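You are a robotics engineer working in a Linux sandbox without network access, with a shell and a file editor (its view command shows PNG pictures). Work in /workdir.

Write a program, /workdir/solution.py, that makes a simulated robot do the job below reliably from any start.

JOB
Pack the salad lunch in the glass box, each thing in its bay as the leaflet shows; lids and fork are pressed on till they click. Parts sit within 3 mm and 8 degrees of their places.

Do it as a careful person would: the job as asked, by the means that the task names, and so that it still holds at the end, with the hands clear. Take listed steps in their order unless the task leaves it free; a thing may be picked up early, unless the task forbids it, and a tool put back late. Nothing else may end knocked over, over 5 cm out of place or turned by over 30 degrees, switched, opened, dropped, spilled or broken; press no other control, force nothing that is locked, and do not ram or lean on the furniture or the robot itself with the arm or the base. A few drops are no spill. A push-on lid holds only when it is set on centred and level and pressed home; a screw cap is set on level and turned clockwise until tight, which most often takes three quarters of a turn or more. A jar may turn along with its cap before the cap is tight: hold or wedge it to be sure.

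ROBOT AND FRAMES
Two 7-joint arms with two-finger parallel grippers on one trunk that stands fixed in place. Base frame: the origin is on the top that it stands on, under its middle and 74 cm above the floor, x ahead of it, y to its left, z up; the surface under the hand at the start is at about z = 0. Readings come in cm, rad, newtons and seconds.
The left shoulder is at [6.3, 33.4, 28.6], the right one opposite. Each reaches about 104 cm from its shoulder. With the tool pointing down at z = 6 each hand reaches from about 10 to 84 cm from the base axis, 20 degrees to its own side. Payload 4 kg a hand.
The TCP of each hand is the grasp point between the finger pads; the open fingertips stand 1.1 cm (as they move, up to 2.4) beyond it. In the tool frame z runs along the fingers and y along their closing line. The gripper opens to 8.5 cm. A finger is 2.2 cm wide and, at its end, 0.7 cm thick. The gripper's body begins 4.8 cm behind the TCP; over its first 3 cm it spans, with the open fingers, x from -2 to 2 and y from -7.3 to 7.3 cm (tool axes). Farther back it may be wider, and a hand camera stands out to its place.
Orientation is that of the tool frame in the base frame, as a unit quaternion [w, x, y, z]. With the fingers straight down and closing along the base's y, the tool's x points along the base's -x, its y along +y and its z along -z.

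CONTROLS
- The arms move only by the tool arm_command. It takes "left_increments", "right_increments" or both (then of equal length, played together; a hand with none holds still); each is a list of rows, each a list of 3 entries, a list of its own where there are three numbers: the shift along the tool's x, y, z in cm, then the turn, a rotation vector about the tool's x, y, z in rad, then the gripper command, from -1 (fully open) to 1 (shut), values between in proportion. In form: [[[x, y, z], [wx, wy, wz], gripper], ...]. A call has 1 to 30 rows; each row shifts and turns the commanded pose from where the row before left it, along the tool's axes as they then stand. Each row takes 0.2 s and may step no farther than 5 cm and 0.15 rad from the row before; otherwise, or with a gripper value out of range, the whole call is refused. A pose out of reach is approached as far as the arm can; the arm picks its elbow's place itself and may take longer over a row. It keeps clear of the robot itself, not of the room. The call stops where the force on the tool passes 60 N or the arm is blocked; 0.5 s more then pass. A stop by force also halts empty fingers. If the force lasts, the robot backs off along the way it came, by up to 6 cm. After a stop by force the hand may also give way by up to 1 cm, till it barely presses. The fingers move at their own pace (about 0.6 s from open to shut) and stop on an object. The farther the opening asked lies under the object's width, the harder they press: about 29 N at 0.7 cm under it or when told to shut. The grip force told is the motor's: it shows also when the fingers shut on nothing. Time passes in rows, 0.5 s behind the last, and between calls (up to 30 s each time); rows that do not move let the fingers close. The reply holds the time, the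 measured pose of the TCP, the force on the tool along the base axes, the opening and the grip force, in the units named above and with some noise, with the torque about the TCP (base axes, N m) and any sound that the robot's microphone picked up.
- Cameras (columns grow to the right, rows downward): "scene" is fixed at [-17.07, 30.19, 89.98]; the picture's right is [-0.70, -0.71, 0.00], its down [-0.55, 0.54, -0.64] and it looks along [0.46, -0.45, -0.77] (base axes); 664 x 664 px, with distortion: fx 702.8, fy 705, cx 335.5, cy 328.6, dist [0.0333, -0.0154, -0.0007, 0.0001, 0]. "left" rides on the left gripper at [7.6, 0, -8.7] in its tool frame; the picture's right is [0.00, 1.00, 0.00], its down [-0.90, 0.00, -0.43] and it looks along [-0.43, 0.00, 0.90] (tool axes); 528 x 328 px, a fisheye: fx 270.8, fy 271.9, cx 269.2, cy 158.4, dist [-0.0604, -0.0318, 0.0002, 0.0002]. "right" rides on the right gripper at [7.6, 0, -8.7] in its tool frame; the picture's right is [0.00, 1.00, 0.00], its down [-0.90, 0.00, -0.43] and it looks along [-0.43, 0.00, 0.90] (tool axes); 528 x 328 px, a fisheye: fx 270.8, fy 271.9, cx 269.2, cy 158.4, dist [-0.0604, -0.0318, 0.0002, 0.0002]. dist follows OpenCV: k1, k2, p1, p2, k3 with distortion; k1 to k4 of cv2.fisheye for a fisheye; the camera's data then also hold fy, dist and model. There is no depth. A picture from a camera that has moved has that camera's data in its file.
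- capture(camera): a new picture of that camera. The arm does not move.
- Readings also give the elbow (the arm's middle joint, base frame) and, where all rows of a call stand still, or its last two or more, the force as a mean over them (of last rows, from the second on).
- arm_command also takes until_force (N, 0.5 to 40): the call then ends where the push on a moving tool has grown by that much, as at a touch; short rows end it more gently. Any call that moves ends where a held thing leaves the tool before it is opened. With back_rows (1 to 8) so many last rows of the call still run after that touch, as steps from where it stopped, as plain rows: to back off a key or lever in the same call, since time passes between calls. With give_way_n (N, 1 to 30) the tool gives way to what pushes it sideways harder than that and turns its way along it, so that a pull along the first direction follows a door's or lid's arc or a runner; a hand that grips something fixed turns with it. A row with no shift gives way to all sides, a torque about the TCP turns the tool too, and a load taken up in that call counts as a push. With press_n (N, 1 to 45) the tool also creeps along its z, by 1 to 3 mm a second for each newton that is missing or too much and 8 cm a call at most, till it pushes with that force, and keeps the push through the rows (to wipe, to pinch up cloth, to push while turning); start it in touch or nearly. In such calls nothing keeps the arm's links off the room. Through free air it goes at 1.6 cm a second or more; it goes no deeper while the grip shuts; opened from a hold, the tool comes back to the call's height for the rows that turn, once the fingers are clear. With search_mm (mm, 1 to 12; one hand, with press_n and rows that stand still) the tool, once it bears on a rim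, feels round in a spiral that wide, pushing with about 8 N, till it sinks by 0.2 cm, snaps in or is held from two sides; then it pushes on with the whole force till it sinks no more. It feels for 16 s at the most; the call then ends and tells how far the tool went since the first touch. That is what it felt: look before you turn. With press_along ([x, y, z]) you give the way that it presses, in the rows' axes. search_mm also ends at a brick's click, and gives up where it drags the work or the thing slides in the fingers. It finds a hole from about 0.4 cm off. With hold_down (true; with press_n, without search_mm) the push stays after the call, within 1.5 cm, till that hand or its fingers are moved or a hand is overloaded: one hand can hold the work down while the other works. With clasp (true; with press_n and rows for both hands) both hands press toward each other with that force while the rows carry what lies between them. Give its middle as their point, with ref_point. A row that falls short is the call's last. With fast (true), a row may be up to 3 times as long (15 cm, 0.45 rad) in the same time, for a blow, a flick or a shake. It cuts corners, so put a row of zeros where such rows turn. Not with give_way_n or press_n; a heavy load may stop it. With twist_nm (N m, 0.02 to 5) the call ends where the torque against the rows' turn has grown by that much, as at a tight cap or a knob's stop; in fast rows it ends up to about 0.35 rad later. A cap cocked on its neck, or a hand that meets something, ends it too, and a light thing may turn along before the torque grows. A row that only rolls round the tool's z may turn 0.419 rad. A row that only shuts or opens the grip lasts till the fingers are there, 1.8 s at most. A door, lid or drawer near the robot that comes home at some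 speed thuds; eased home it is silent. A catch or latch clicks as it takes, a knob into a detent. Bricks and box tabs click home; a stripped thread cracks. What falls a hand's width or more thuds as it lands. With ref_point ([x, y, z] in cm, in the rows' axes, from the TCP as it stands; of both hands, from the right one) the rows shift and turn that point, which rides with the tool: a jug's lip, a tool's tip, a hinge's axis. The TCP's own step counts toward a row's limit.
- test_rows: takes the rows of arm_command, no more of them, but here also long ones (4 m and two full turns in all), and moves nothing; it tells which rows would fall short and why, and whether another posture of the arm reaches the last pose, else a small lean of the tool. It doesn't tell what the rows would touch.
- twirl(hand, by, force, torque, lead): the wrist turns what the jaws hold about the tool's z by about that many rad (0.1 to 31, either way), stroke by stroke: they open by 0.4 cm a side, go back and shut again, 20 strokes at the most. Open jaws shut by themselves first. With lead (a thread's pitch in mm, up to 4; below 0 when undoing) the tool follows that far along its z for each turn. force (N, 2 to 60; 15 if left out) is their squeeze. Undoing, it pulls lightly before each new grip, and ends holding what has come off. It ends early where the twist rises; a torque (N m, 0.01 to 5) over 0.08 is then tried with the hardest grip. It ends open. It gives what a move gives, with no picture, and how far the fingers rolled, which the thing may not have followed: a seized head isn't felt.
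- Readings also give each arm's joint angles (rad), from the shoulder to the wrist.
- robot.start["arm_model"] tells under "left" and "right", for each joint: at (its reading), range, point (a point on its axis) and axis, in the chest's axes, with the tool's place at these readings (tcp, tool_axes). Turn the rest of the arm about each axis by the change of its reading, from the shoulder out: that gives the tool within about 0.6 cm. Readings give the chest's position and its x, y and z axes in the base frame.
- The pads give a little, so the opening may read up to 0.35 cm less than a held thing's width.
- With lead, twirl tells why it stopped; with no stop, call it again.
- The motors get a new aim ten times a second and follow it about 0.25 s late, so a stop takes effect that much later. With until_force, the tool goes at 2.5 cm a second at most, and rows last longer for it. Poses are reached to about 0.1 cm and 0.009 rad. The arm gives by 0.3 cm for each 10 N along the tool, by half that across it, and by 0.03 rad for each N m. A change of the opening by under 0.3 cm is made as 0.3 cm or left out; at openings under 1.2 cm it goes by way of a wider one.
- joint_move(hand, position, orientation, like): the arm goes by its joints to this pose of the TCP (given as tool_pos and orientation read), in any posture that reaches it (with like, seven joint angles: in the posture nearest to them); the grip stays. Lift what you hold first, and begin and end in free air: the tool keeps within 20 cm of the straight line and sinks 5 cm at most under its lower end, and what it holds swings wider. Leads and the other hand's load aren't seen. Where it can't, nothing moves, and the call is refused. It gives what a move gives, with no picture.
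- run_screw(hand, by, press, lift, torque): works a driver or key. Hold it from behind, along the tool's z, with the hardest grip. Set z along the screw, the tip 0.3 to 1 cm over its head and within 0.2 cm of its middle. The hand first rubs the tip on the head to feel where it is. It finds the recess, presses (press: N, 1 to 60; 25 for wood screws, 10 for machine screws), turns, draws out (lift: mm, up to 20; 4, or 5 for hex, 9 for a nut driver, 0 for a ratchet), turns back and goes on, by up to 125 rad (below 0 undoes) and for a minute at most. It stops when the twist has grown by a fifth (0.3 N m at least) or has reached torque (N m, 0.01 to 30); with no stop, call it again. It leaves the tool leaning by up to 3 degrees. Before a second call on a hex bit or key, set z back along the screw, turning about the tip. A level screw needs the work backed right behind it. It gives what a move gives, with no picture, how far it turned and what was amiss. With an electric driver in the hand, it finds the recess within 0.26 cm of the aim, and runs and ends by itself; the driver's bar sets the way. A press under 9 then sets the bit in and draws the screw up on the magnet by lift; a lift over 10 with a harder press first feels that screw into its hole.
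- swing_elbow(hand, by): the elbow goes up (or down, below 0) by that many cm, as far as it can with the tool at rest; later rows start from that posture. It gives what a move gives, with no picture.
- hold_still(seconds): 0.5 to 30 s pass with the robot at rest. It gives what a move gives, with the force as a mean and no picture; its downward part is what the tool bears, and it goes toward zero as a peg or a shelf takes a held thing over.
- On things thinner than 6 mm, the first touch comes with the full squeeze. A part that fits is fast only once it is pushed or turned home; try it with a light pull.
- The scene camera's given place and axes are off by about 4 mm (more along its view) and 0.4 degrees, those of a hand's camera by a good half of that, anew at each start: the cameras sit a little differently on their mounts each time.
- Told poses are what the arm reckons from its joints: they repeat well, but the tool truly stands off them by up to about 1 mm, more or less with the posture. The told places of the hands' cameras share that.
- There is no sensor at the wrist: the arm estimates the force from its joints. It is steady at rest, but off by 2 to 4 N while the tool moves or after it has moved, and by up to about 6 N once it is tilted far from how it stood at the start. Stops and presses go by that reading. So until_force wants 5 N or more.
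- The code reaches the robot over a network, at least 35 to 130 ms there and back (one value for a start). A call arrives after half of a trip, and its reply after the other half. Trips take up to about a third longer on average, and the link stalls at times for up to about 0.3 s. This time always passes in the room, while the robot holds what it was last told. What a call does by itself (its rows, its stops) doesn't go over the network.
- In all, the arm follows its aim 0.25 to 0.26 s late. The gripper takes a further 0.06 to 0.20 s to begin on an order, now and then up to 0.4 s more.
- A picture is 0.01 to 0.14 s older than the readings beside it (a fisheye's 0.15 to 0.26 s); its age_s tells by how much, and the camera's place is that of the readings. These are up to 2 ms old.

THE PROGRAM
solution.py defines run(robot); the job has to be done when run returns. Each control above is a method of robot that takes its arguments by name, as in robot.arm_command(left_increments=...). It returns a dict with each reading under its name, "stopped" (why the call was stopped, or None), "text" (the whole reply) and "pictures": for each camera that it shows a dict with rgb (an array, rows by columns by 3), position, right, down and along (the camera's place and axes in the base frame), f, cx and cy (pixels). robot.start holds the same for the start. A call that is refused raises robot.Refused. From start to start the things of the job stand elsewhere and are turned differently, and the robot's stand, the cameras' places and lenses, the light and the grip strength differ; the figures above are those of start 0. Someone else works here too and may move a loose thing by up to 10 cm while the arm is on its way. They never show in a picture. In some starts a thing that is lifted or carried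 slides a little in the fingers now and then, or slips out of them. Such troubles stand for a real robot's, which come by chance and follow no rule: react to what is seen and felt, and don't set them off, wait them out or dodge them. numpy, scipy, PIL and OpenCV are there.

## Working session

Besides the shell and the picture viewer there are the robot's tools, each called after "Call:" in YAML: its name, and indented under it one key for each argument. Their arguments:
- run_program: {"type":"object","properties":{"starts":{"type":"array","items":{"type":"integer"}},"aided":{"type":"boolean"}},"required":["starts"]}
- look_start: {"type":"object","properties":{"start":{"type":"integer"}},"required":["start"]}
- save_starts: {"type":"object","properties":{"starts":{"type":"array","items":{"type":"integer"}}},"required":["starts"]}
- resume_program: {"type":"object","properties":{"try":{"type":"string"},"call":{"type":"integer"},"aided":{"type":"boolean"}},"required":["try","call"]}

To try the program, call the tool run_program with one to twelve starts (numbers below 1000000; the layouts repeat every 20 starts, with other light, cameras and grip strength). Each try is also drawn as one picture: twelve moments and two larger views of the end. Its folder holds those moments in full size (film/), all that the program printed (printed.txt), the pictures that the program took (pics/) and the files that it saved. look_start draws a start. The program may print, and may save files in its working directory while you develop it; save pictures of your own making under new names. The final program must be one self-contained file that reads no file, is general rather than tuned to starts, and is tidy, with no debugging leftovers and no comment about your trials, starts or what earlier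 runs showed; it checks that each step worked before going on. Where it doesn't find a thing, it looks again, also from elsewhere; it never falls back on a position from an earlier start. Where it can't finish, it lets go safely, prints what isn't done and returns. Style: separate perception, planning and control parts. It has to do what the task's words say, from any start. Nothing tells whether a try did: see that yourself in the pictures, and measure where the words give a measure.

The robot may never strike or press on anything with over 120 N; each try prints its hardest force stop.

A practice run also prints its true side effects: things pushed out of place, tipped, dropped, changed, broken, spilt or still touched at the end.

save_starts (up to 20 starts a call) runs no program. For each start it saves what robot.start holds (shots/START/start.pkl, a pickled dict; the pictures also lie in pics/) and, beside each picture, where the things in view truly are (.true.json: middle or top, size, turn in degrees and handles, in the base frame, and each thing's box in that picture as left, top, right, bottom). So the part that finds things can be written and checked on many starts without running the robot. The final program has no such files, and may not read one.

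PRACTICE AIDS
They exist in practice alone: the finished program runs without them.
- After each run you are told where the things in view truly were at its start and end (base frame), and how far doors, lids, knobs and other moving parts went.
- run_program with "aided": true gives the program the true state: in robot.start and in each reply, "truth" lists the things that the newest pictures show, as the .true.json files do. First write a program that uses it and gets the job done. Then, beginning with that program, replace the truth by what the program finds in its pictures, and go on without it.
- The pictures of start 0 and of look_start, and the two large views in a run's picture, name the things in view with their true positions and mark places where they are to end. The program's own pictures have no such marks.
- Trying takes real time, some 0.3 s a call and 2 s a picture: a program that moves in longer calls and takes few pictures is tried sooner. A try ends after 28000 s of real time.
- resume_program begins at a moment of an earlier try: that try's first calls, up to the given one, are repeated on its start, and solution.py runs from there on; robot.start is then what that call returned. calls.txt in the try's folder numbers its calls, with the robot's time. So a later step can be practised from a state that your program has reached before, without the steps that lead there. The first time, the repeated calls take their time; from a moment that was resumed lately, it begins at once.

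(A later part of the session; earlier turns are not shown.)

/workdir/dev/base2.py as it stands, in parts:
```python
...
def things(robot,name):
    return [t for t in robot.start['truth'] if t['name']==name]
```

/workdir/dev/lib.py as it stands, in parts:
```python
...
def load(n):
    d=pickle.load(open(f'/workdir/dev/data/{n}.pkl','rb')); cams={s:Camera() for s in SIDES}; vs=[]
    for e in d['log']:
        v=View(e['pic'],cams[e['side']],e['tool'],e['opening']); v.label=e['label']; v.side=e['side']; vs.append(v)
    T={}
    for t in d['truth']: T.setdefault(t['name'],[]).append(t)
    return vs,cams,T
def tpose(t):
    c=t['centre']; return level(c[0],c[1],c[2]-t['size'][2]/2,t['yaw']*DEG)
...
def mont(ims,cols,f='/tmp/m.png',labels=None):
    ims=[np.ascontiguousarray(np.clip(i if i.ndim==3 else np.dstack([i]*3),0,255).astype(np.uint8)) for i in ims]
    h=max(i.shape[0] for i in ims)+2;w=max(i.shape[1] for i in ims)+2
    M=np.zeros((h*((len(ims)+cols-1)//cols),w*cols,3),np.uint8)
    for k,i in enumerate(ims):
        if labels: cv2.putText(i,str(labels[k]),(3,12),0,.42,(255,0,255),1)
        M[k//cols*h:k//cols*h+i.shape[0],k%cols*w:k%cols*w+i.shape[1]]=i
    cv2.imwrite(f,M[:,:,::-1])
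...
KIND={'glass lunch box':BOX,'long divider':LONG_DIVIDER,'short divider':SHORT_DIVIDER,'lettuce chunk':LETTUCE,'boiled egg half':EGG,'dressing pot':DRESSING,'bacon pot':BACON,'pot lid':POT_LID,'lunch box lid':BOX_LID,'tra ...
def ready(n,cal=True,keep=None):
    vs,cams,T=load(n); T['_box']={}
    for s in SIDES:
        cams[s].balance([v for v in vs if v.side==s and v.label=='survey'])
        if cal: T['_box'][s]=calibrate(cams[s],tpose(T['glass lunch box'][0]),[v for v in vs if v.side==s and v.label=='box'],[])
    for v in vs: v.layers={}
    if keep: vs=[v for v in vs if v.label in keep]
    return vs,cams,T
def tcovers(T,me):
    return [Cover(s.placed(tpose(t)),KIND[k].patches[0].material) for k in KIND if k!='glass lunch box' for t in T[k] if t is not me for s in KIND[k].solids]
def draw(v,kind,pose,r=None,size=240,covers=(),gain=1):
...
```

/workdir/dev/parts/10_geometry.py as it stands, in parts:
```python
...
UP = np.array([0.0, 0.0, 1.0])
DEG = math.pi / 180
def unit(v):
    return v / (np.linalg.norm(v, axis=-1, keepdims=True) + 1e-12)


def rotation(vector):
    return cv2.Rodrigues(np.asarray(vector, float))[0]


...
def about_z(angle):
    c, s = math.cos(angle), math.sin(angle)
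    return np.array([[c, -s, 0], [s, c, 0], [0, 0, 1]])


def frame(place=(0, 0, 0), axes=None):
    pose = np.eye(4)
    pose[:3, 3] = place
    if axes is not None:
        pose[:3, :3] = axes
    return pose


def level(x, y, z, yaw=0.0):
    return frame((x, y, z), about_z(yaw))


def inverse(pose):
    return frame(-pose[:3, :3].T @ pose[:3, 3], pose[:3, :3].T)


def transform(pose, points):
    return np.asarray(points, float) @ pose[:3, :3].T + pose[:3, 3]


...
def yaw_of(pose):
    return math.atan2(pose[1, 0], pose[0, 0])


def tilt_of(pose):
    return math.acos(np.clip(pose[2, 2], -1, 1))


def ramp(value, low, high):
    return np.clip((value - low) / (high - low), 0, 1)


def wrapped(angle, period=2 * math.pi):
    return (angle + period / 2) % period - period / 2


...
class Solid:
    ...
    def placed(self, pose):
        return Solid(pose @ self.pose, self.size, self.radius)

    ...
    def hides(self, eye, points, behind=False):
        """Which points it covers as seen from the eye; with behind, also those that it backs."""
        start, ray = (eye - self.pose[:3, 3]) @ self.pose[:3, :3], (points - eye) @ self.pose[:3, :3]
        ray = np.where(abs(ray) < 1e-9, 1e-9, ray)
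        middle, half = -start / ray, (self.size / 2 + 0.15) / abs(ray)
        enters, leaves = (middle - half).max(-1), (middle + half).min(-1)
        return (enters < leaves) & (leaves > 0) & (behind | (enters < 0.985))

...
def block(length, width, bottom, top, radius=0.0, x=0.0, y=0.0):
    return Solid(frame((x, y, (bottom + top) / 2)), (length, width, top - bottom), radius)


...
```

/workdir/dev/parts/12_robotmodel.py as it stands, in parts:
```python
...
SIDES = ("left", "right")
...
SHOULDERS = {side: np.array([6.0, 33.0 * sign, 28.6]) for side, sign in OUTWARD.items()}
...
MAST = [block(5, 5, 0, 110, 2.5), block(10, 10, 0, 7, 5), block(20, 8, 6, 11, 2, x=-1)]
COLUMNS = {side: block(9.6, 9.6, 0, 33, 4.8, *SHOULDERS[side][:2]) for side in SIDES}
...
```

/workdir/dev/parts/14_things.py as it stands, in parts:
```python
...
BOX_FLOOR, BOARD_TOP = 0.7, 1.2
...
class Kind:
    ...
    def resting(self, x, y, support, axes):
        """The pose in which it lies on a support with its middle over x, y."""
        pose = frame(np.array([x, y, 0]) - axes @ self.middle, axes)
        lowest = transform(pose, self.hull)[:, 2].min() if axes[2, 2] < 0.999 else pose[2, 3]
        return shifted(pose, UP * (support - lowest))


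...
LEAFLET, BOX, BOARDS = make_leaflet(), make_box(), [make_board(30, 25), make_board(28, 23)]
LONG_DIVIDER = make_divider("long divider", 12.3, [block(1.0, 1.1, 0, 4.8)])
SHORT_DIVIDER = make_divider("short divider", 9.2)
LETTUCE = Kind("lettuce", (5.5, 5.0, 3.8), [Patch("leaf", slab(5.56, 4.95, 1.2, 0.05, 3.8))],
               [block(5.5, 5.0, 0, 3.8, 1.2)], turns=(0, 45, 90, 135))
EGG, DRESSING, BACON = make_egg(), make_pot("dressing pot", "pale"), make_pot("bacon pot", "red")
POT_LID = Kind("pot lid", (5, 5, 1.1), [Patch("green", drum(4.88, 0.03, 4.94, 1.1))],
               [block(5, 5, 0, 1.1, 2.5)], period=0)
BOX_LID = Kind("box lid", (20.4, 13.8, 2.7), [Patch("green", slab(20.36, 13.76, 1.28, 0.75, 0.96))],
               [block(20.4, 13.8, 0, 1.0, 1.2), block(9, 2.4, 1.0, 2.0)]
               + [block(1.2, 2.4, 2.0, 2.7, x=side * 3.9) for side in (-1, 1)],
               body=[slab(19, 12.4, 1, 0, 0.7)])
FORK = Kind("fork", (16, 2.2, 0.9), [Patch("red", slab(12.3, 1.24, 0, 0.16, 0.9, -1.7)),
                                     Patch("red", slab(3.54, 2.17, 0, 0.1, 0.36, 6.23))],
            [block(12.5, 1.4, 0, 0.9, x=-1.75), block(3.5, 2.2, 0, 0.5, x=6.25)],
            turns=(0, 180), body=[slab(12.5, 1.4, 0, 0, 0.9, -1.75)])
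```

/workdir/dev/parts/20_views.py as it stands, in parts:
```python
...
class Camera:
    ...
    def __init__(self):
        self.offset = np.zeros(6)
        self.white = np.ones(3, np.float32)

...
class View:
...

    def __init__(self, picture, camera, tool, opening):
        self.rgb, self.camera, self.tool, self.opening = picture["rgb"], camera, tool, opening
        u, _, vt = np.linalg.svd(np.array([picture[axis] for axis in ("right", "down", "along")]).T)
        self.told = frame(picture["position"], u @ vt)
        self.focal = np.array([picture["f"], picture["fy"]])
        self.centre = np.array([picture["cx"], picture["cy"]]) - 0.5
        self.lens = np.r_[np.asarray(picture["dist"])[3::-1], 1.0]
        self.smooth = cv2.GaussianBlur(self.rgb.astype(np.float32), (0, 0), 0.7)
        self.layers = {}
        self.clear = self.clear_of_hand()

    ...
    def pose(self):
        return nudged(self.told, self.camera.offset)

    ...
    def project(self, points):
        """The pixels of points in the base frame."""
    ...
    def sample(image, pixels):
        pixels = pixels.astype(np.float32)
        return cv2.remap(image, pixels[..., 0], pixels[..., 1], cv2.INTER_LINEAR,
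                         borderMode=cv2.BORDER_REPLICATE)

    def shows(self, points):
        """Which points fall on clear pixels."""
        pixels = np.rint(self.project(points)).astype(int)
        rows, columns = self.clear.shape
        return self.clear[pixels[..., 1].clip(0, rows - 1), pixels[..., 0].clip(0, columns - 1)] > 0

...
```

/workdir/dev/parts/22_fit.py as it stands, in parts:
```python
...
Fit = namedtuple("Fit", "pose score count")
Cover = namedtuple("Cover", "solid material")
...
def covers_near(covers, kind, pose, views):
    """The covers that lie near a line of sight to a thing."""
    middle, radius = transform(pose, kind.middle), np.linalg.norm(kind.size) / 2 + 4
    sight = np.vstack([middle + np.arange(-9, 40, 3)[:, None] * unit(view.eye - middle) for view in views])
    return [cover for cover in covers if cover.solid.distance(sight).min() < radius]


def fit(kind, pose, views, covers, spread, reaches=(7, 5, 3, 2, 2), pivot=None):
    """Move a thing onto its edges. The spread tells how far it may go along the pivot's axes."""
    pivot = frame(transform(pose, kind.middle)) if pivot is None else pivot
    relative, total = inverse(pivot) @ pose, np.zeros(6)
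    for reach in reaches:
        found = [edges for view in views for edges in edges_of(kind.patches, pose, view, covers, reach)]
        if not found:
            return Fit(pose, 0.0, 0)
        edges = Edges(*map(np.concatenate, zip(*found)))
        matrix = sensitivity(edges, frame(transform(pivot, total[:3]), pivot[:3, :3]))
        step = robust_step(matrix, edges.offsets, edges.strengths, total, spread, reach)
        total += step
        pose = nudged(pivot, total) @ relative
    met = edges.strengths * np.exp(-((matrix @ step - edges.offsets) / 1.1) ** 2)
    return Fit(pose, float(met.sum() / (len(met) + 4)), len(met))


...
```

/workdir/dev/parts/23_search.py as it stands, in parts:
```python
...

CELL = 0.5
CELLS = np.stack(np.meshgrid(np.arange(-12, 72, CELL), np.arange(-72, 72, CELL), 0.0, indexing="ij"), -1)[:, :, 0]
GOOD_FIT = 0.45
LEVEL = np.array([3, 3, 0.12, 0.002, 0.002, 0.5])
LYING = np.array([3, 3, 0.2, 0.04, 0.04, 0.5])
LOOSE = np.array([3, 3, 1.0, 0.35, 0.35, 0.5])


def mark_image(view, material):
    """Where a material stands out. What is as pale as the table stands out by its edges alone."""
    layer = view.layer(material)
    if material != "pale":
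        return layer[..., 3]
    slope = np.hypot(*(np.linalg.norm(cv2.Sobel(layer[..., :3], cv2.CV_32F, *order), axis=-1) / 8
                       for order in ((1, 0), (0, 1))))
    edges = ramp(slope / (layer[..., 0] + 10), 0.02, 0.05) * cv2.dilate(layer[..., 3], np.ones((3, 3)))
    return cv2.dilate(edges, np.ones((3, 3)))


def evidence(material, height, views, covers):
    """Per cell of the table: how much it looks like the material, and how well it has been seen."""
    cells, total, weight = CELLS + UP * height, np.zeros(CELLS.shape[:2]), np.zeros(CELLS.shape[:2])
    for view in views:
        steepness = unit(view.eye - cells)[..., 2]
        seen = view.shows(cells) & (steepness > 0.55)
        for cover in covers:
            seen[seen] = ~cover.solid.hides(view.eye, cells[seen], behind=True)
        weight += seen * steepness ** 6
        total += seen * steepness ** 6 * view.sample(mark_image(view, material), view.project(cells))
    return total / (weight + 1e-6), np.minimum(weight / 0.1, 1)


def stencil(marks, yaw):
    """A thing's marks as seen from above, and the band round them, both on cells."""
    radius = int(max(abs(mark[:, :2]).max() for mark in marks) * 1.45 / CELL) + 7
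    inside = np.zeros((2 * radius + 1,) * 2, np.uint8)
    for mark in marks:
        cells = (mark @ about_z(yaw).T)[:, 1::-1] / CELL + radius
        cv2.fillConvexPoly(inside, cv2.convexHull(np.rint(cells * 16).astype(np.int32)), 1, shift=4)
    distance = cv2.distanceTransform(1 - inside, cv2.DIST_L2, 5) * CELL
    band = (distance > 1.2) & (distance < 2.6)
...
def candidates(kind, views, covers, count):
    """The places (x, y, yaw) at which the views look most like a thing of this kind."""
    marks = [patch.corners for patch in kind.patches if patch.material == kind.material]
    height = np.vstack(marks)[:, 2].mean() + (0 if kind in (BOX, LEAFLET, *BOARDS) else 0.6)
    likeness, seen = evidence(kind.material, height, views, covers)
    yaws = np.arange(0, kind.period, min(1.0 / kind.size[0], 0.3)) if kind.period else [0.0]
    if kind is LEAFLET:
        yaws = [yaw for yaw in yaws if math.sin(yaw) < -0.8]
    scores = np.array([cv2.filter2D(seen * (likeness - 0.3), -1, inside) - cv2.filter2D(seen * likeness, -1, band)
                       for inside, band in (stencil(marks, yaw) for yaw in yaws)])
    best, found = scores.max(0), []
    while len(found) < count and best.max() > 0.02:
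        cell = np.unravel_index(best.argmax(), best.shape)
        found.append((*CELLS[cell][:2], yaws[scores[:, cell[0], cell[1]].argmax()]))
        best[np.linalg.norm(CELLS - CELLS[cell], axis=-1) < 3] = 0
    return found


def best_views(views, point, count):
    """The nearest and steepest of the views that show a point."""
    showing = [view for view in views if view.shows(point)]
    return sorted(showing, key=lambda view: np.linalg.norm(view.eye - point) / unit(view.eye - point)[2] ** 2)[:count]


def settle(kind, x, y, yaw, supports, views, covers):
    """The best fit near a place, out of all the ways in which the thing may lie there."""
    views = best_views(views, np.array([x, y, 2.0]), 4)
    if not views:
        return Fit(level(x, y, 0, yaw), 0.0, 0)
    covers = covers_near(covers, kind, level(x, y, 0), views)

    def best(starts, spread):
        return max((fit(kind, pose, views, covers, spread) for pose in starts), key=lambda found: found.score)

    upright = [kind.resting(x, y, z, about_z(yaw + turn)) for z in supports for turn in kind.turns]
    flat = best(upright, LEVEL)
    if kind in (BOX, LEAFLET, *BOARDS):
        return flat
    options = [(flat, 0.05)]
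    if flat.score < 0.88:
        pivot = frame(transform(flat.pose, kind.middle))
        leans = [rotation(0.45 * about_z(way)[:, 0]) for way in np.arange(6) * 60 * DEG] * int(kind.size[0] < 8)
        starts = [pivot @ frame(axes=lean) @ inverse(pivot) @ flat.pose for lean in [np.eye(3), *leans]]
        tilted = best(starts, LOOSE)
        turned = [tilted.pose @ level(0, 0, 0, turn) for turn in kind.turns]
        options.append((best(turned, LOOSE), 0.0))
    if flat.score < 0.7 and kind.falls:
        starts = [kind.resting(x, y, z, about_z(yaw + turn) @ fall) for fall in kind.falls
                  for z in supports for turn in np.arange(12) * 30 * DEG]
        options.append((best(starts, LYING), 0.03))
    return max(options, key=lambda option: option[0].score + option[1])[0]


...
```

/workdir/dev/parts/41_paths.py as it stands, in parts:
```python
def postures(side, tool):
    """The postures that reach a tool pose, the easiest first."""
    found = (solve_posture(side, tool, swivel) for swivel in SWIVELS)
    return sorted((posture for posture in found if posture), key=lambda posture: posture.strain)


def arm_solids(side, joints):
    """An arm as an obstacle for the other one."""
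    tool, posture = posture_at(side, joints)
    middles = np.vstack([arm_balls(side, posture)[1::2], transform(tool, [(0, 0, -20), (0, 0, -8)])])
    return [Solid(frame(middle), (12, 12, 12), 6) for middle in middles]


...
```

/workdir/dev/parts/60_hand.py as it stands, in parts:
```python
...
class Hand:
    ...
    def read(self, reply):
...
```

View /tmp/m.png

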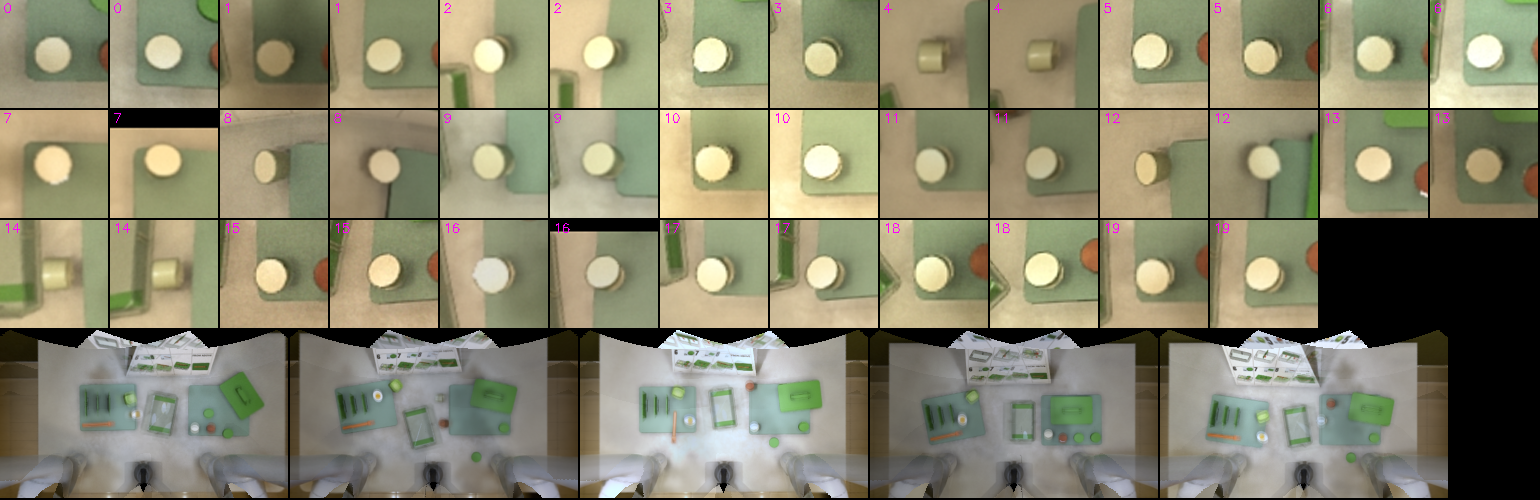

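```bash
cd /workdir/dev; export OMP_NUM_THREADS=1; python3 - <<'E'
s=open('parts/23_search.py').read()
a=s.index('CELL = 0.5'); b=s.index('def best_views')
new='''CELL = 0.5
CELLS = np.stack(np.meshgrid(np.arange(-8, 62, CELL), np.arange(-66, 66, CELL), 0.0, indexing="ij"), -1)[:, :, 0]
POT_DISC = cv2.getStructuringElement(cv2.MORPH_ELLIPSE, (13, 13))
GOOD_FIT = 0.45
LEVEL = np.array([3, 3, 0.12, 0.002, 0.002, 0.5])
LYING = np.array([3, 3, 0.2, 0.04, 0.04, 0.5])
LOOSE = np.array([3, 3, 1.0, 0.35, 0.35, 0.5])


def marks_on_cells(view, material, cells):
    """How much each cell looks like a material. Pale things are small, bright or creamy spots."""
    layer = view.sample(view.layer(material), view.project(cells))
    if material != "pale":
        return layer[..., 3]
    brightness = np.log(layer[..., 0])
    creaminess = cv2.GaussianBlur(layer[..., 2] / layer[..., 0], (0, 0), 1)
    brighter, creamier = (cv2.morphologyEx(each, cv2.MORPH_TOPHAT, POT_DISC) for each in (brightness, creaminess))
    return layer[..., 3] * np.maximum(ramp(brighter, 0.05, 0.2), ramp(creamier, 0.03, 0.1))


def evidence(material, height, views, covers):
    """Per cell of the table: how much it looks like the material, and how well it has been seen."""
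    cells, total, weight = CELLS + UP * height, np.zeros(CELLS.shape[:2]), np.zeros(CELLS.shape[:2])
    for view in views:
        steepness = unit(view.eye - cells)[..., 2]
        seen = view.shows(cells) & (steepness > 0.55)
        for cover in covers + view.covers:
            seen[seen] = ~cover.solid.hides(view.eye, cells[seen], behind=True)
        weight += seen * steepness ** 6
        total += seen * steepness ** 6 * marks_on_cells(view, material, cells)
    return total / (weight + 1e-6), np.minimum(weight / 0.1, 1)


def stencil(marks, yaw):
    """A thing's marks as seen from above, and the band round them, both on cells."""
    radius = int(max(abs(mark[:, :2]).max() for mark in marks) * 1.45 / CELL) + 7
    inside = np.zeros((2 * radius + 1,) * 2, np.uint8)
    for mark in marks:
        cells = (mark @ about_z(yaw).T)[:, 1::-1] / CELL + radius
        cv2.fillConvexPoly(inside, cv2.convexHull(np.rint(cells * 16).astype(np.int32)), 1, shift=4)
    distance = cv2.distanceTransform(1 - inside, cv2.DIST_L2, 5) * CELL
    band = (distance > 1.2) & (distance < 2.6)
    return inside / inside.sum(), band / band.sum()


def candidates(kind, views, covers, count):
    """The places (x, y, yaw) at which the views look most like a thing of this kind."""
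    marks = [patch.corners for patch in kind.patches if patch.material == kind.material]
    height = np.vstack(marks)[:, 2].mean() + (0 if kind in (BOX, LEAFLET, *BOARDS) else 0.6)
    likeness, seen = evidence(kind.material, height, views, covers)
    yaws = np.arange(0, kind.period, min(1.0 / kind.size[0], 0.3)) if kind.period else [0.0]
    if kind is LEAFLET:
        yaws = [yaw for yaw in yaws if math.sin(yaw) < -0.8]
    scores = np.array([cv2.filter2D(seen * (likeness - 0.2), -1, inside) - 1.2 * cv2.filter2D(seen * likeness, -1, band)
                       for inside, band in (stencil(marks, yaw) for yaw in yaws)])
    best, found = scores.max(0), []
    while len(found) < count and best.max() > 0.02:
        cell = np.unravel_index(best.argmax(), best.shape)
        found.append((*CELLS[cell][:2], yaws[scores[:, cell[0], cell[1]].argmax()], best.max()))
        best[np.linalg.norm(CELLS - CELLS[cell], axis=-1) < 3] = 0
    return found


'''
open('parts/23_search.py','w').write(s[:a]+new+s[b:])
s=open('parts/20_views.py').read()
s=s.replace("def __init__(self, picture, camera, tool, opening):\n        self.rgb,","def __init__(self, picture, camera, tool, opening, covers=()):\n        self.covers = list(covers)\n        self.rgb,")
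open('parts/20_views.py','w').write(s)
s=open('lib.py').read()
s=s.replace("v.side=e['side']; vs.append(v)","v.side=e['side']; vs.append(v)\n        ps=postures(v.side,v.tool)\n        if ps and v.label=='survey': v.covers=[Cover(q,None) for q in arm_solids(v.side,ps[0].joints)[:4]]")
open('lib.py','w').write(s)
E
cat > t10.py <<'E'
from lib import *
ORDER=[('lunch leaflet',LEAFLET),('lunch box lid',BOX_LID),('glass lunch box',BOX),('prep board',BOARDS[0]),('prep board',BOARDS[1])]+[(k,KIND[k]) for k in ['lettuce chunk','long divider','short divider','short divider','pot lid','pot lid','travel fork','bacon pot','boiled egg half','dressing pot']]
print(' '.join(f'{k.name[:11]:11s}' for _,k in ORDER))
for n in map(int,sys.argv[1:]):
    vs,cams,T=ready(n,False); V=[v for v in vs if v.label in('survey',)]
    covers=[Cover(s,None) for s in MAST+list(COLUMNS.values())]; out=[]; t0=time.time(); used=[]
    for name,kind in ORDER:
        C=candidates(kind,V,covers,8)
        ts=[t for t in T[name] if not any(t is u for u in used) and (kind not in BOARDS or t['size'][0]==kind.size[0])]
        off=[0,2.3,0] if kind is LEAFLET else [0,0,0]
        hit=[(i,t) for i,c in enumerate(C) for t in ts if np.linalg.norm((transform(level(c[0],c[1],0,c[2]),off)-t['centre'])[:2])<2.5]
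        t=hit[0][1] if hit else ts[0]; used.append(t)
        ids=[i for i,c in enumerate(C) if not any(np.linalg.norm(np.array(c[:2])-q['centre'][:2])<3 for q in T[name]) and i not in [h[0] for h in hit]]
        out.append(f"{hit[0][0] if hit and hit[0][0] else ' ' if hit else 'X'} {100*C[hit[0][0]][3] if hit else 0:3.0f}/{100*C[ids[0]][3] if ids else 0:3.0f}  ")
        p=tpose(t)@frame(-np.array(off,float))
        if kind is BOX: covers+=[Cover(block(20,13.4,0,.7).placed(p),'green')]
        elif kind not in BOARDS: covers+=[Cover(s.placed(p),kind.material) for s in kind.solids]
    print(' '.join(out),n,f'{time.time()-t0:.0f}s')
E
(python3 t10.py 0 1 2 3 4 5 6 7 8 9 > /tmp/o1 &  python3 t10.py 10 11 12 13 14 15 16 17 18 19 > /tmp/o2; wait); cat /tmp/o1; tail -n +2 /tmp/o2
```

```text
leaflet     box lid     glass box   board       board       lettuce     long divide short divid short divid pot lid     pot lid     fork        bacon pot   egg         dressing po
   47/ 21      76/ 42      37/ 20   1  53/ 42      67/ 46   1  45/ 49      59/ 42      60/ 33      25/ 25      66/  0      64/  0      44/ 32      61/  0   1  23/ 29      65/ 52   0 7s
   43/ 17      74/ 37      41/ 22   1  49/ 45      61/ 51      65/ 39      74/ 49      71/ 37      61/ 28      63/  0      42/  0      39/ 26      59/  0      30/ 28   1  42/ 56   1 7s
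   43/ 19      74/ 43      40/ 25   1  54/ 46      66/ 43   2  33/ 40      71/ 59      75/ 37      76/ 35      61/  0      52/  0      42/ 31      61/  0   1  23/ 31      57/ 46   2 7s
   42/ 17      75/ 43      39/ 25   5  41/ 46      65/ 45   2  33/ 50      72/ 50      74/ 36      73/ 34      67/  0      56/  0      41/ 33      59/  0      26/ 22      59/ 50   3 7s
   44/ 18      76/ 40      42/ 21   1  51/ 45      59/ 42      60/ 48      76/ 55      75/ 38      74/ 37      68/  0      53/  0      44/ 29      59/  0   3  25/ 30   4  36/ 52   4 7s
   40/ 16      76/ 43      42/ 20   2  49/ 40      64/ 48   2  37/ 50      73/ 48      72/ 36      55/ 31      69/  0      65/  0      43/ 34      61/  0   1  20/ 23      63/ 50   5 7s
   44/ 17      75/ 42      35/ 16   5  35/ 41      58/ 41      58/ 52      74/ 49      71/ 51   1  45/ 51      69/  0      57/  0      37/ 23      60/  0   2  19/ 28   1  48/ 54   6 7s
   41/ 20      76/ 39      40/ 20   5  46/ 48      70/ 42   1  42/ 56      63/ 39      50/ 25      32/ 25      71/  0      57/  0      58/ 34      60/  0   1  11/ 29      67/ 47   7 7s
   42/ 25      75/ 39      39/ 24      54/ 41      59/ 46      70/ 46      70/ 58      74/ 35      75/ 34      66/  0      63/  0      47/ 34      59/  0   1  23/ 28      58/ 52   8 7s
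   46/ 22      78/ 41      40/ 21   1  50/ 49      58/ 52      67/ 57      64/ 42      58/ 30   X   0/ 25      71/  0      61/  0      46/ 34      61/  0   1  23/ 29   1  42/ 47   9 7s
   45/ 21      75/ 40      37/ 20   4  46/ 40      65/ 40   1  41/ 51      74/ 49      70/ 36      49/ 25      67/  0      47/  0      23/ 15      62/  0   2   7/ 31      58/ 55   10 7s
   44/ 18      73/ 40      45/ 25   1  54/ 45      62/ 41      66/ 47      70/ 59      73/ 34      74/ 34      64/  2      44/  2      47/ 33      37/  0   1  26/ 29      60/ 48   11 7s
   39/ 15      70/ 39      40/ 24   3  43/ 42      64/ 51   2  36/ 47      72/ 58      74/ 57      74/ 57      65/  0      54/  0      45/ 31      60/  0   1  21/ 30      54/ 42   12 7s
   39/ 16      75/ 42      39/ 21   5  38/ 48      66/ 39      50/ 48      74/ 64      73/ 71   1  67/ 71      66/  0      64/  0      43/ 32      56/  0      29/ 19      53/ 50   13 7s
   32/ 13      75/ 43      39/ 22   4  42/ 46      63/ 41   2  38/ 41      72/ 56      73/ 35      72/ 35      66/  0      54/  0      45/ 34      59/  0   3  18/ 23   4  38/ 49   14 7s
   42/ 20      71/ 41      42/ 25   5  38/ 48      66/ 50   1  41/ 48      72/ 55      74/ 38      75/ 39      64/  0      47/  0      50/ 37      60/  0   1  25/ 31      51/ 47   15 7s
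   36/ 16      75/ 42      39/ 25   2  48/ 45      68/ 42   1  44/ 49      72/ 51      74/ 37      68/ 31      65/  0      54/  0      39/ 27      57/  0   1  20/ 24   3  33/ 46   16 7s
   42/ 20      74/ 39      40/ 24   1  49/ 47      60/ 47      69/ 46      68/ 52      73/ 37      73/ 38      66/  4      55/  4      39/ 25      63/  5   1  18/ 29      54/ 42   17 7s
   51/ 22      78/ 43      44/ 21   2  49/ 49      61/ 52      66/ 50      73/ 58      74/ 54      73/ 54      69/  2      61/  2      48/ 35      60/  0   1  26/ 30      49/ 46   18 7s
   47/ 23      76/ 42      41/ 21   1  52/ 52      69/ 46   1  41/ 48      73/ 58      74/ 36      73/ 36      69/  0      62/  0      51/ 35      59/  0   3  25/ 42   3  47/ 55   19 7s
```

```bash
cd /workdir/dev; export OMP_NUM_THREADS=1; cat > /tmp/a.py <<'E'
import sys; sys.path.insert(0,'/workdir/dev')
from lib import *
ims=[]
for n in (4,10,19):
    vs,cams,T=ready(n,False,keep=['survey'])
    covers=[Cover(s,None) for s in MAST+list(COLUMNS.values())]
    covers+=[Cover(s.placed(tpose(T['lunch leaflet'][0])@frame((0,-2.3,0))),'green') for s in LEAFLET.solids]
    for kind,name in ((LETTUCE,'lettuce chunk'),(EGG,'boiled egg half'),(DRESSING,'dressing pot')):
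        cov=covers+tcovers(T,T[name][0])+[Cover(block(20,13.4,0,.7).placed(tpose(T['glass lunch box'][0])),'green')]
        l,s=evidence(kind.material,3,vs,cov)
        im=cv2.resize((np.dstack([l*s,l*s,l*s+.3*(1-s)])*255).astype(np.float32),None,fx=2,fy=2,interpolation=cv2.INTER_NEAREST)
        for c in candidates(kind,vs,cov,3): cv2.circle(im,(int((c[1]+66)*4),int((c[0]+8)*4)),14,(255,0,0),1)
        c=T[name][0]['centre']; cv2.circle(im,(int((c[1]+66)*4),int((c[0]+8)*4)),17,(0,255,0),1)
        ims.append(im[::-1,::-1])
mont(ims,3)
E
python3 /tmp/a.py
```

```text
(no output)
```

View /tmp/m.png

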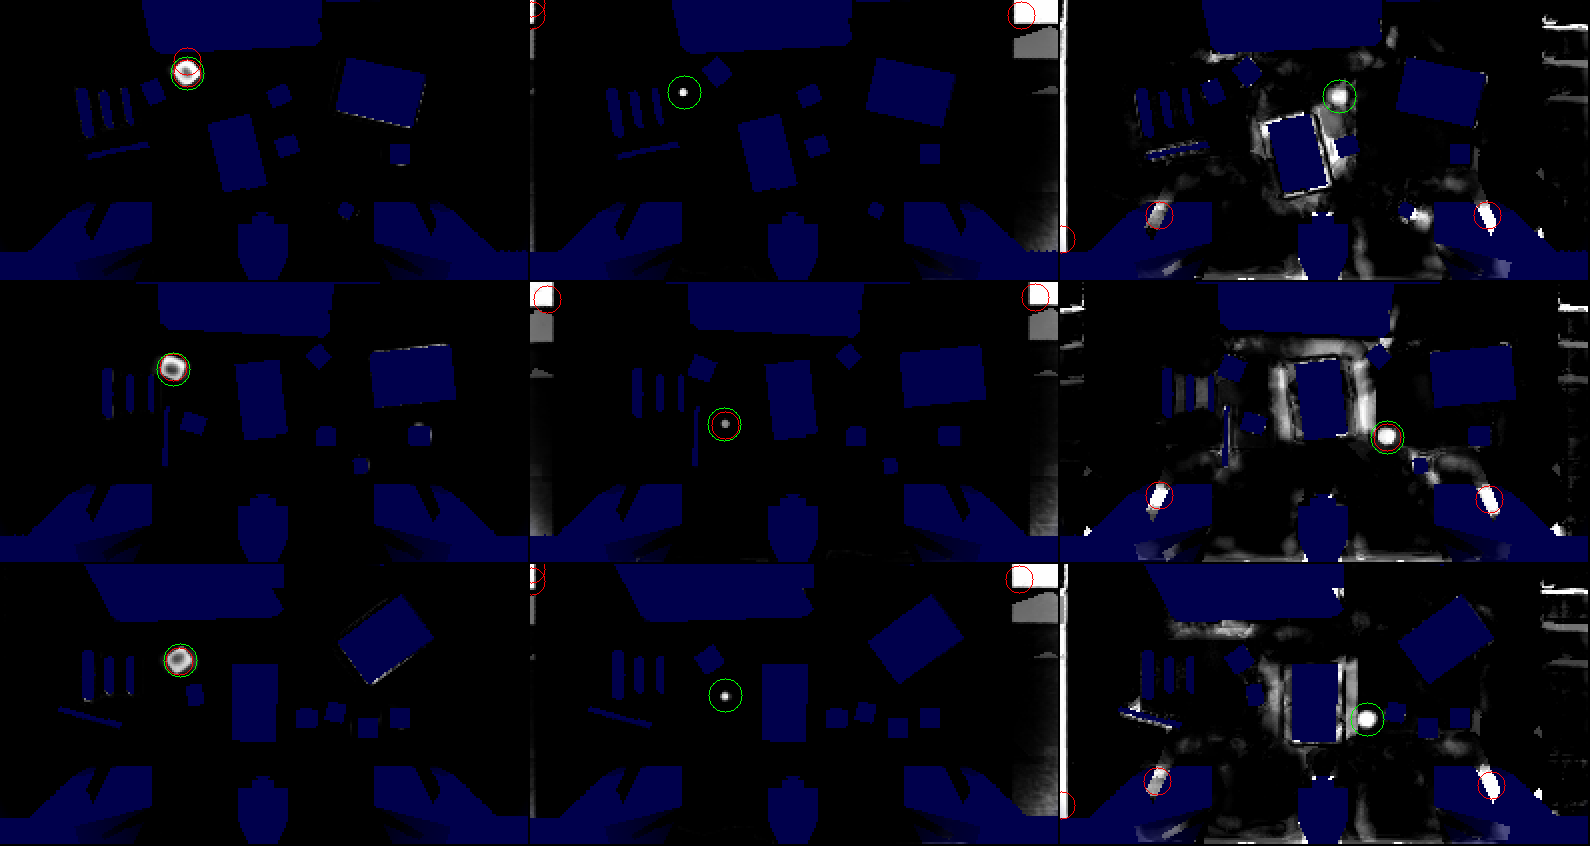

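```bash
cd /workdir/dev; export OMP_NUM_THREADS=1; python3 - <<'E'
s=open('parts/23_search.py').read()
s=s.replace('''POT_DISC =''','''IN_REACH = (np.linalg.norm(CELLS, axis=-1) < 72) & (abs(CELLS[..., 1]) < 58) & (CELLS[..., 0] > -5)
POT_DISC =''')
s=s.replace("best, found = scores.max(0), []","best, found = scores.max(0) * IN_REACH, []")
s=s.replace("yaws[scores[:, cell[0], cell[1]].argmax()], best.max()))","yaws[scores[:, cell[0], cell[1]].argmax()]))")
a=s.index('def settle')
s=s[:a]+'''def settle(kind, x, y, yaw, supports, views, covers):
    """The best fit near a place, out of all the ways in which the thing may lie there."""
    views = best_views(views, np.array([x, y, 2.0]), 4)
    if not views:
        return Fit(level(x, y, 0, yaw), 0.0, 0)
    covers = covers_near(covers, kind, level(x, y, 0), views)

    def best(starts, spread):
        return max((fit(kind, pose, views, covers, spread) for pose in starts), key=lambda found: found.score)

    upright = [kind.resting(x, y, z, about_z(yaw + turn)) for z in supports for turn in kind.turns]
    flat = best(upright, LEVEL)
    if kind in FIXTURES:
        return flat
    options = [(flat, 0.04 if len(supports) > 1 else 0.15)]
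    if flat.score + options[0][1] < 0.92:
        pivot = frame(transform(flat.pose, kind.middle))
        leans = [rotation(0.45 * about_z(way)[:, 0]) for way in np.arange(6) * 60 * DEG] * int(kind.size[0] < 8)
        starts = [pivot @ frame(axes=lean) @ inverse(pivot) @ flat.pose for lean in [np.eye(3), *leans]]
        tilted = best(starts, LOOSE)
        turned = [tilted.pose @ level(0, 0, 0, turn) for turn in kind.turns]
        options.append((best(turned, LOOSE), 0.0))
    if flat.score < 0.7 and kind.falls:
        starts = [kind.resting(x, y, z, about_z(yaw + turn) @ fall) for fall in kind.falls
                  for z in supports for turn in np.arange(12) * 30 * DEG]
        options.append((best(starts, LYING), 0.03))
    return max(options, key=lambda option: option[0].score + option[1])[0]
'''
s=s.replace("(BOX, LEAFLET, *BOARDS)","FIXTURES")
open('parts/23_search.py','w').write(s)
s=open('parts/14_things.py').read()
s+='FIXTURES = (LEAFLET, BOX, *BOARDS)\n'
open('parts/14_things.py','w').write(s)
s=open('parts/22_fit.py').read()
s=s.replace("for cover in covers:\n        visible","for cover in covers + view.covers:\n        visible")
open('parts/22_fit.py','w').write(s)
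open('parts/25_world.py','w').write('''

class Thing:
    """A thing on the table, with its pose as last seen (None while it is not found)."""

    def __init__(self, kind):
        self.kind, self.pose, self.packed = kind, None, False

    @property
    def middle(self):
        return transform(self.pose, self.kind.middle)

    def solids(self):
        return [solid.placed(self.pose) for solid in self.kind.solids]

    def covers(self):
        if self.kind is BOX:
            return [Cover(block(2.4, 10.4, 0, 0.15, x=x).placed(self.pose), "green") for x in (-7.6, 7.6)]
        return [] if self.kind in BOARDS else [Cover(solid, self.kind.material) for solid in self.solids()]


class World:
    """What is known about the things on the table. They are listed in the order of their search."""

    def __init__(self):
        kinds = [LEAFLET, BOX_LID, BOX, *BOARDS[::-1], LONG_DIVIDER, SHORT_DIVIDER, SHORT_DIVIDER,
                 POT_LID, POT_LID, LETTUCE, FORK, BACON, EGG, DRESSING]
        self.things = [Thing(kind) for kind in kinds]
        self.box = self.all(BOX)[0]

    def all(self, *kinds):
        return [thing for thing in self.things if thing.kind in kinds]

    def known(self, without=None):
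        return [thing for thing in self.things if thing.pose is not None and thing is not without]

    def covers(self, without=None):
        robot = MAST + [block(13, 13, 0, 36, 6, *SHOULDERS[side][:2]) for side in SIDES]
        return ([Cover(solid, None) for solid in robot]
                + [cover for thing in self.known(without) for cover in thing.covers()])

    def supports(self, kind, x, y):
        """The heights on which a thing at this place may rest."""
        if kind in FIXTURES:
            return [0.0]
        point, margin = np.array([x, y, BOARD_TOP / 2]), kind.size[0] / 2 + 1
        inside = [(abs(transform(inverse(board.pose), point)[:2]) - board.kind.size[:2] / 2).max()
                  for board in self.known() if board.kind in BOARDS]
        nearest = min(inside) if len(inside) == len(BOARDS) else 0.0
        return [0.0] * int(nearest > -margin) + [BOARD_TOP] * int(nearest < margin)

    def search(self, thing, views, count=5):
        """Find a thing anywhere in the views."""
        covers, best = self.covers(thing), None
        if thing.kind in BOARDS:
            covers += [Cover(other.solids()[0], "board") for other in self.known(thing) if other.kind in BOARDS]
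        for x, y, yaw in candidates(thing.kind, views, covers, count):
            found = settle(thing.kind, x, y, yaw, self.supports(thing.kind, x, y), views, covers)
            if found.score > (best.score if best else GOOD_FIT):
                best = found
            if best and best.score > 0.7:
                break
        thing.pose = best.pose if best else None
        return best
''')
E
cat > t9.py <<'E'
from lib import *
NAME={v:k for k,v in KIND.items()}; NAME.update({LEAFLET:'lunch leaflet',BOARDS[0]:'prep board',BOARDS[1]:'prep board'})
def err(kind,pose,T):
    mid=transform(pose,kind.middle+([0,2.3,-.2] if kind is LEAFLET else 0))
    t=min([t for t in T[NAME[kind]] if kind not in BOARDS or t['size'][0]==kind.size[0]],key=lambda t:np.linalg.norm(mid-t['centre'])); e=np.linalg.norm((mid-t['centre'])[:2])
    dy=wrapped(yaw_of(pose)-t['yaw']*DEG,2*math.pi if kind is FORK else math.pi)/DEG*(kind.period>0); dt=tilt_of(pose)/DEG-t['tilt']
    return e,dy,dt
if __name__=='__main__':
  for n in map(int,sys.argv[1:]):
    vs,cams,T=ready(n,True); V=[v for v in vs if v.label in('survey','box')]
    W=World(); out=[]; t0=time.time()
    for th in W.things:
        kind=th.kind; f=W.search(th,V)
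        if f is None: out.append(f'**{kind.name} LOST'); continue
        e,dy,dt=err(kind,f.pose,T)
        bad=e>.6 or abs(dy)>10 or abs(dt)>10
        out.append(f"{'**'+kind.name if bad else ''}{f.score*100:.0f}"+(f' e{e:.1f} y{dy:.0f} t{dt:.0f}' if bad else ''))
    print(n,f'{time.time()-t0:.0f}s',' | '.join(out))
E
cat > par.sh <<'E'
#!/bin/bash
export OMP_NUM_THREADS=1
(python3 $1 0 1 2 3 4 5 6 7 8 9 > /tmp/o1 2>&1 &  python3 $1 10 11 12 13 14 15 16 17 18 19 > /tmp/o2 2>&1; wait); cat /tmp/o1 /tmp/o2
E
chmod +x par.sh; ./par.sh t9.py
```

```text
0 16s 76 | 82 | 87 | 79 | 83 | 68 | 68 | 60 | 79 | 84 | 58 | 68 | 65 | 72 | 70
1 15s 73 | 75 | 74 | 73 | 81 | 68 | 71 | 82 | 84 | 86 | 70 | 69 | 71 | 86 | 68
2 13s 77 | 93 | 88 | 75 | 83 | 72 | 64 | 61 | 85 | 87 | 68 | 65 | 70 | 90 | 76
3 13s 77 | 92 | 84 | 72 | 86 | 68 | 76 | 74 | 89 | 86 | 68 | 66 | 77 | 84 | 77
4 15s 76 | 94 | 86 | 76 | 81 | 72 | 74 | 68 | 87 | 88 | 74 | 65 | 70 | 92 | 68
5 12s 73 | 91 | 92 | 88 | 81 | 72 | 68 | 72 | 88 | 77 | 63 | 68 | 77 | 92 | 74
6 13s 74 | 82 | 87 | 75 | 73 | 70 | 70 | 71 | 81 | 88 | 65 | 66 | 71 | 92 | 74
7 13s 78 | 84 | 85 | 73 | 83 | 75 | 55 | 66 | 86 | 81 | 60 | 74 | 77 | 70 | 79
8 13s 73 | 91 | 85 | 71 | 84 | 71 | 63 | 67 | 86 | 82 | 74 | 65 | 73 | 93 | 77
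9 13s 78 | 88 | 80 | 65 | 81 | 74 | 63 | **short divider LOST | 87 | 84 | 75 | 68 | 73 | 80 | 72
10 13s 81 | 90 | 88 | 80 | 78 | 74 | 77 | 71 | 83 | 83 | 67 | 56 | 68 | 70 | 78
11 13s 78 | 88 | 90 | 73 | 88 | 71 | 63 | 67 | 85 | 82 | 71 | 63 | 61 | 92 | 80
12 13s 74 | 86 | 88 | 72 | 82 | 66 | 53 | 64 | 78 | 87 | 62 | 60 | 79 | 91 | 72
13 14s 76 | 90 | 88 | 82 | 89 | 68 | 73 | 83 | 85 | 83 | 68 | 72 | 73 | 92 | 68
14 15s 73 | 84 | 92 | 79 | 82 | 66 | 70 | 70 | 83 | 84 | 71 | 67 | 78 | 88 | 56
15 16s 65 | 83 | 92 | 72 | 73 | 68 | 57 | 71 | 62 | 62 | 52 | 62 | 57 | 78 | **dressing pot65 e32.4 y0 t36
16 13s 74 | 90 | 77 | 69 | 85 | 63 | 75 | 73 | 87 | 90 | 61 | 57 | 74 | 74 | 80
17 16s 72 | 84 | 84 | 70 | 62 | 66 | 56 | 74 | 84 | 76 | 70 | 63 | 68 | 82 | 64
18 13s 80 | 94 | 87 | 77 | 80 | 75 | 72 | 81 | 90 | 90 | 71 | 67 | 78 | 91 | 76
19 14s 73 | 90 | 76 | 74 | 84 | 73 | 79 | 81 | 86 | 86 | 67 | 69 | 70 | 92 | 74
```

```bash
cd /workdir/dev; export OMP_NUM_THREADS=1; cat > /tmp/a.py <<'E'
import sys; sys.path.insert(0,'/workdir/dev')
from t9 import *
ims=[];lab=[]
for n in (15,14):
    vs,cams,T=ready(n,True); V=[v for v in vs if v.label in('survey','box')]
    W=World()
    for th in W.things[:-1]: W.search(th,V)
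    th=W.things[-1]; cov=W.covers(th)
    for x,y,yaw in candidates(th.kind,V,cov,5):
        f=settle(th.kind,x,y,yaw,W.supports(th.kind,x,y),V,cov)
        print(n,x,y,round(f.score,2),f.count,np.round(err(th.kind,f.pose,T),1))
        for v in best_views(V,np.array([x,y,2.]),4)[:3:2]: ims.append(draw(v,th.kind,f.pose,size=150,covers=cov)); lab.append(f'{n} {f.score:.2f}')
mont(ims,10,labels=lab)
E
python3 /tmp/a.py
```

```text
15 23.0 -6.0 0.58 143 [ 0.3  0.  90.5]
15 45.5 35.0 0.43 85 [47.1 -0.  84.9]
15 55.0 -3.0 0.65 10 [32.4  0.  36.2]
15 8.5 -48.0 0.43 19 [46.3 -0.  55.3]
15 9.5 -41.5 0.26 17 [42.4 -0.  85.9]
14 5.5 -53.0 0.27 29 [ 51.4  -0.  -86. ]
14 25.0 -5.0 0.56 135 [ 0.4  0.  -1.4]
14 32.0 14.0 0.1 317 [ 19.9  -0.  -86. ]
14 2.0 -24.0 0.29 63 [30.4 -0.  -1.7]
14 12.5 40.5 0.43 45 [45.  -0.   0.8]
```

View /tmp/m.png

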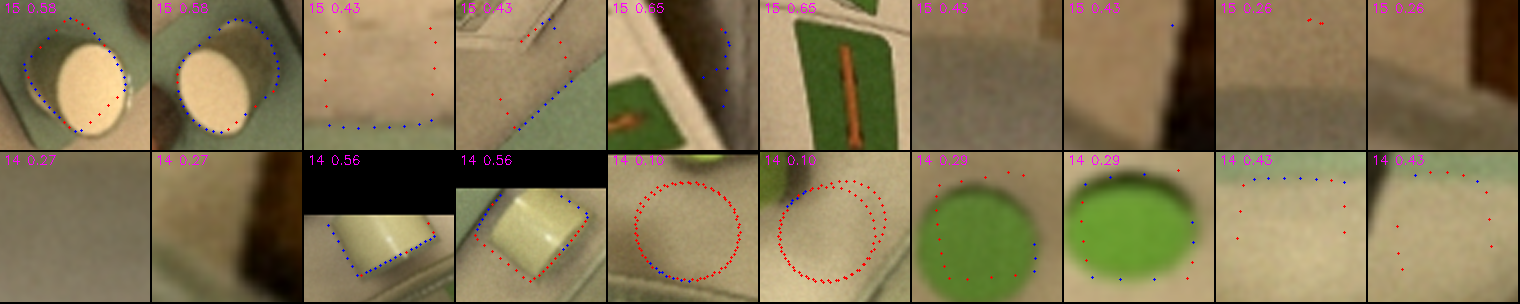

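```bash
cd /workdir/dev; export OMP_NUM_THREADS=1; sed -i 's|met.sum() / (len(met) + 4)|met.sum() / (len(met) + 12)|' parts/22_fit.py; cat > /tmp/a.py <<'E'
import sys; sys.path.insert(0,'/workdir/dev')
from t9 import *
ims=[];lab=[]
n=15
vs,cams,T=ready(n,True); V=[v for v in vs if v.label in('survey','box')]
t=T['dressing pot'][0]; BV=best_views(V,np.array(t['centre']),4); cov=tcovers(T,t)
f=fit(DRESSING,tpose(t),BV,cov,LEVEL); print(f.score,f.count)
for v in BV: ims.append(draw(v,DRESSING,f.pose,size=190,covers=cov)); lab.append(f'{n} {f.score:.2f}')
V=[v for v in vs if v.label=='dressing pot']; f=fit(DRESSING,tpose(t),V,cov,LEVEL)
for v in V: ims.append(draw(v,DRESSING,f.pose,size=190,covers=cov)); lab.append(f'{n} {f.score:.2f}')
for n,name in ((4,'dressing pot'),(14,'dressing pot'),(11,'bacon pot'),(4,'bacon pot'),(14,'bacon pot')):
    vs,cams,T=ready(n,True); t=T[name][0]; V=[v for v in vs if v.label==name]; cov=tcovers(T,t); k=KIND[name]; print(n,name,t['tilt'],t['yaw'],t['centre'])
    x,y,_=t['centre']; f=settle(k,x+.3,y-.3,0,[0,1.2],V,cov); print(f.score,transform(f.pose,k.middle),f.pose[:3,2])
    for v in V: ims.append(draw(v,k,f.pose,size=190,covers=cov)); lab.append(f'{n} {f.score:.2f}')
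mont(ims,8,labels=lab)
E
python3 /tmp/a.py
```

```text
0.640790159496263 231
4 dressing pot 86 25.0 [37.8, -4.0, 2.1]
0.6446421400918397 [37.882 -3.974  2.212] [0.066 0.994 0.087]
14 dressing pot 86 9.0 [25.2, -4.9, 2.1]
0.4548542528913523 [25.442 -5.266  1.804] [0.058 0.998 0.002]
11 bacon pot 86 -27.0 [33.1, 0.4, 2.1]
0.49392909471325386 [33.253  0.132  2.182] [ 0.052 -0.991 -0.126]
4 bacon pot 20 -163.0 [25.2, -6.0, 2.3]
0.7311387122275045 [25.226 -6.177  2.282] [-0.034  0.376  0.926]
14 bacon pot 0 -90.0 [18.1, -18.5, 2.9]
0.6873284248596297 [ 18.035 -18.607   2.789] [-0.001  0.     1.   ]
```

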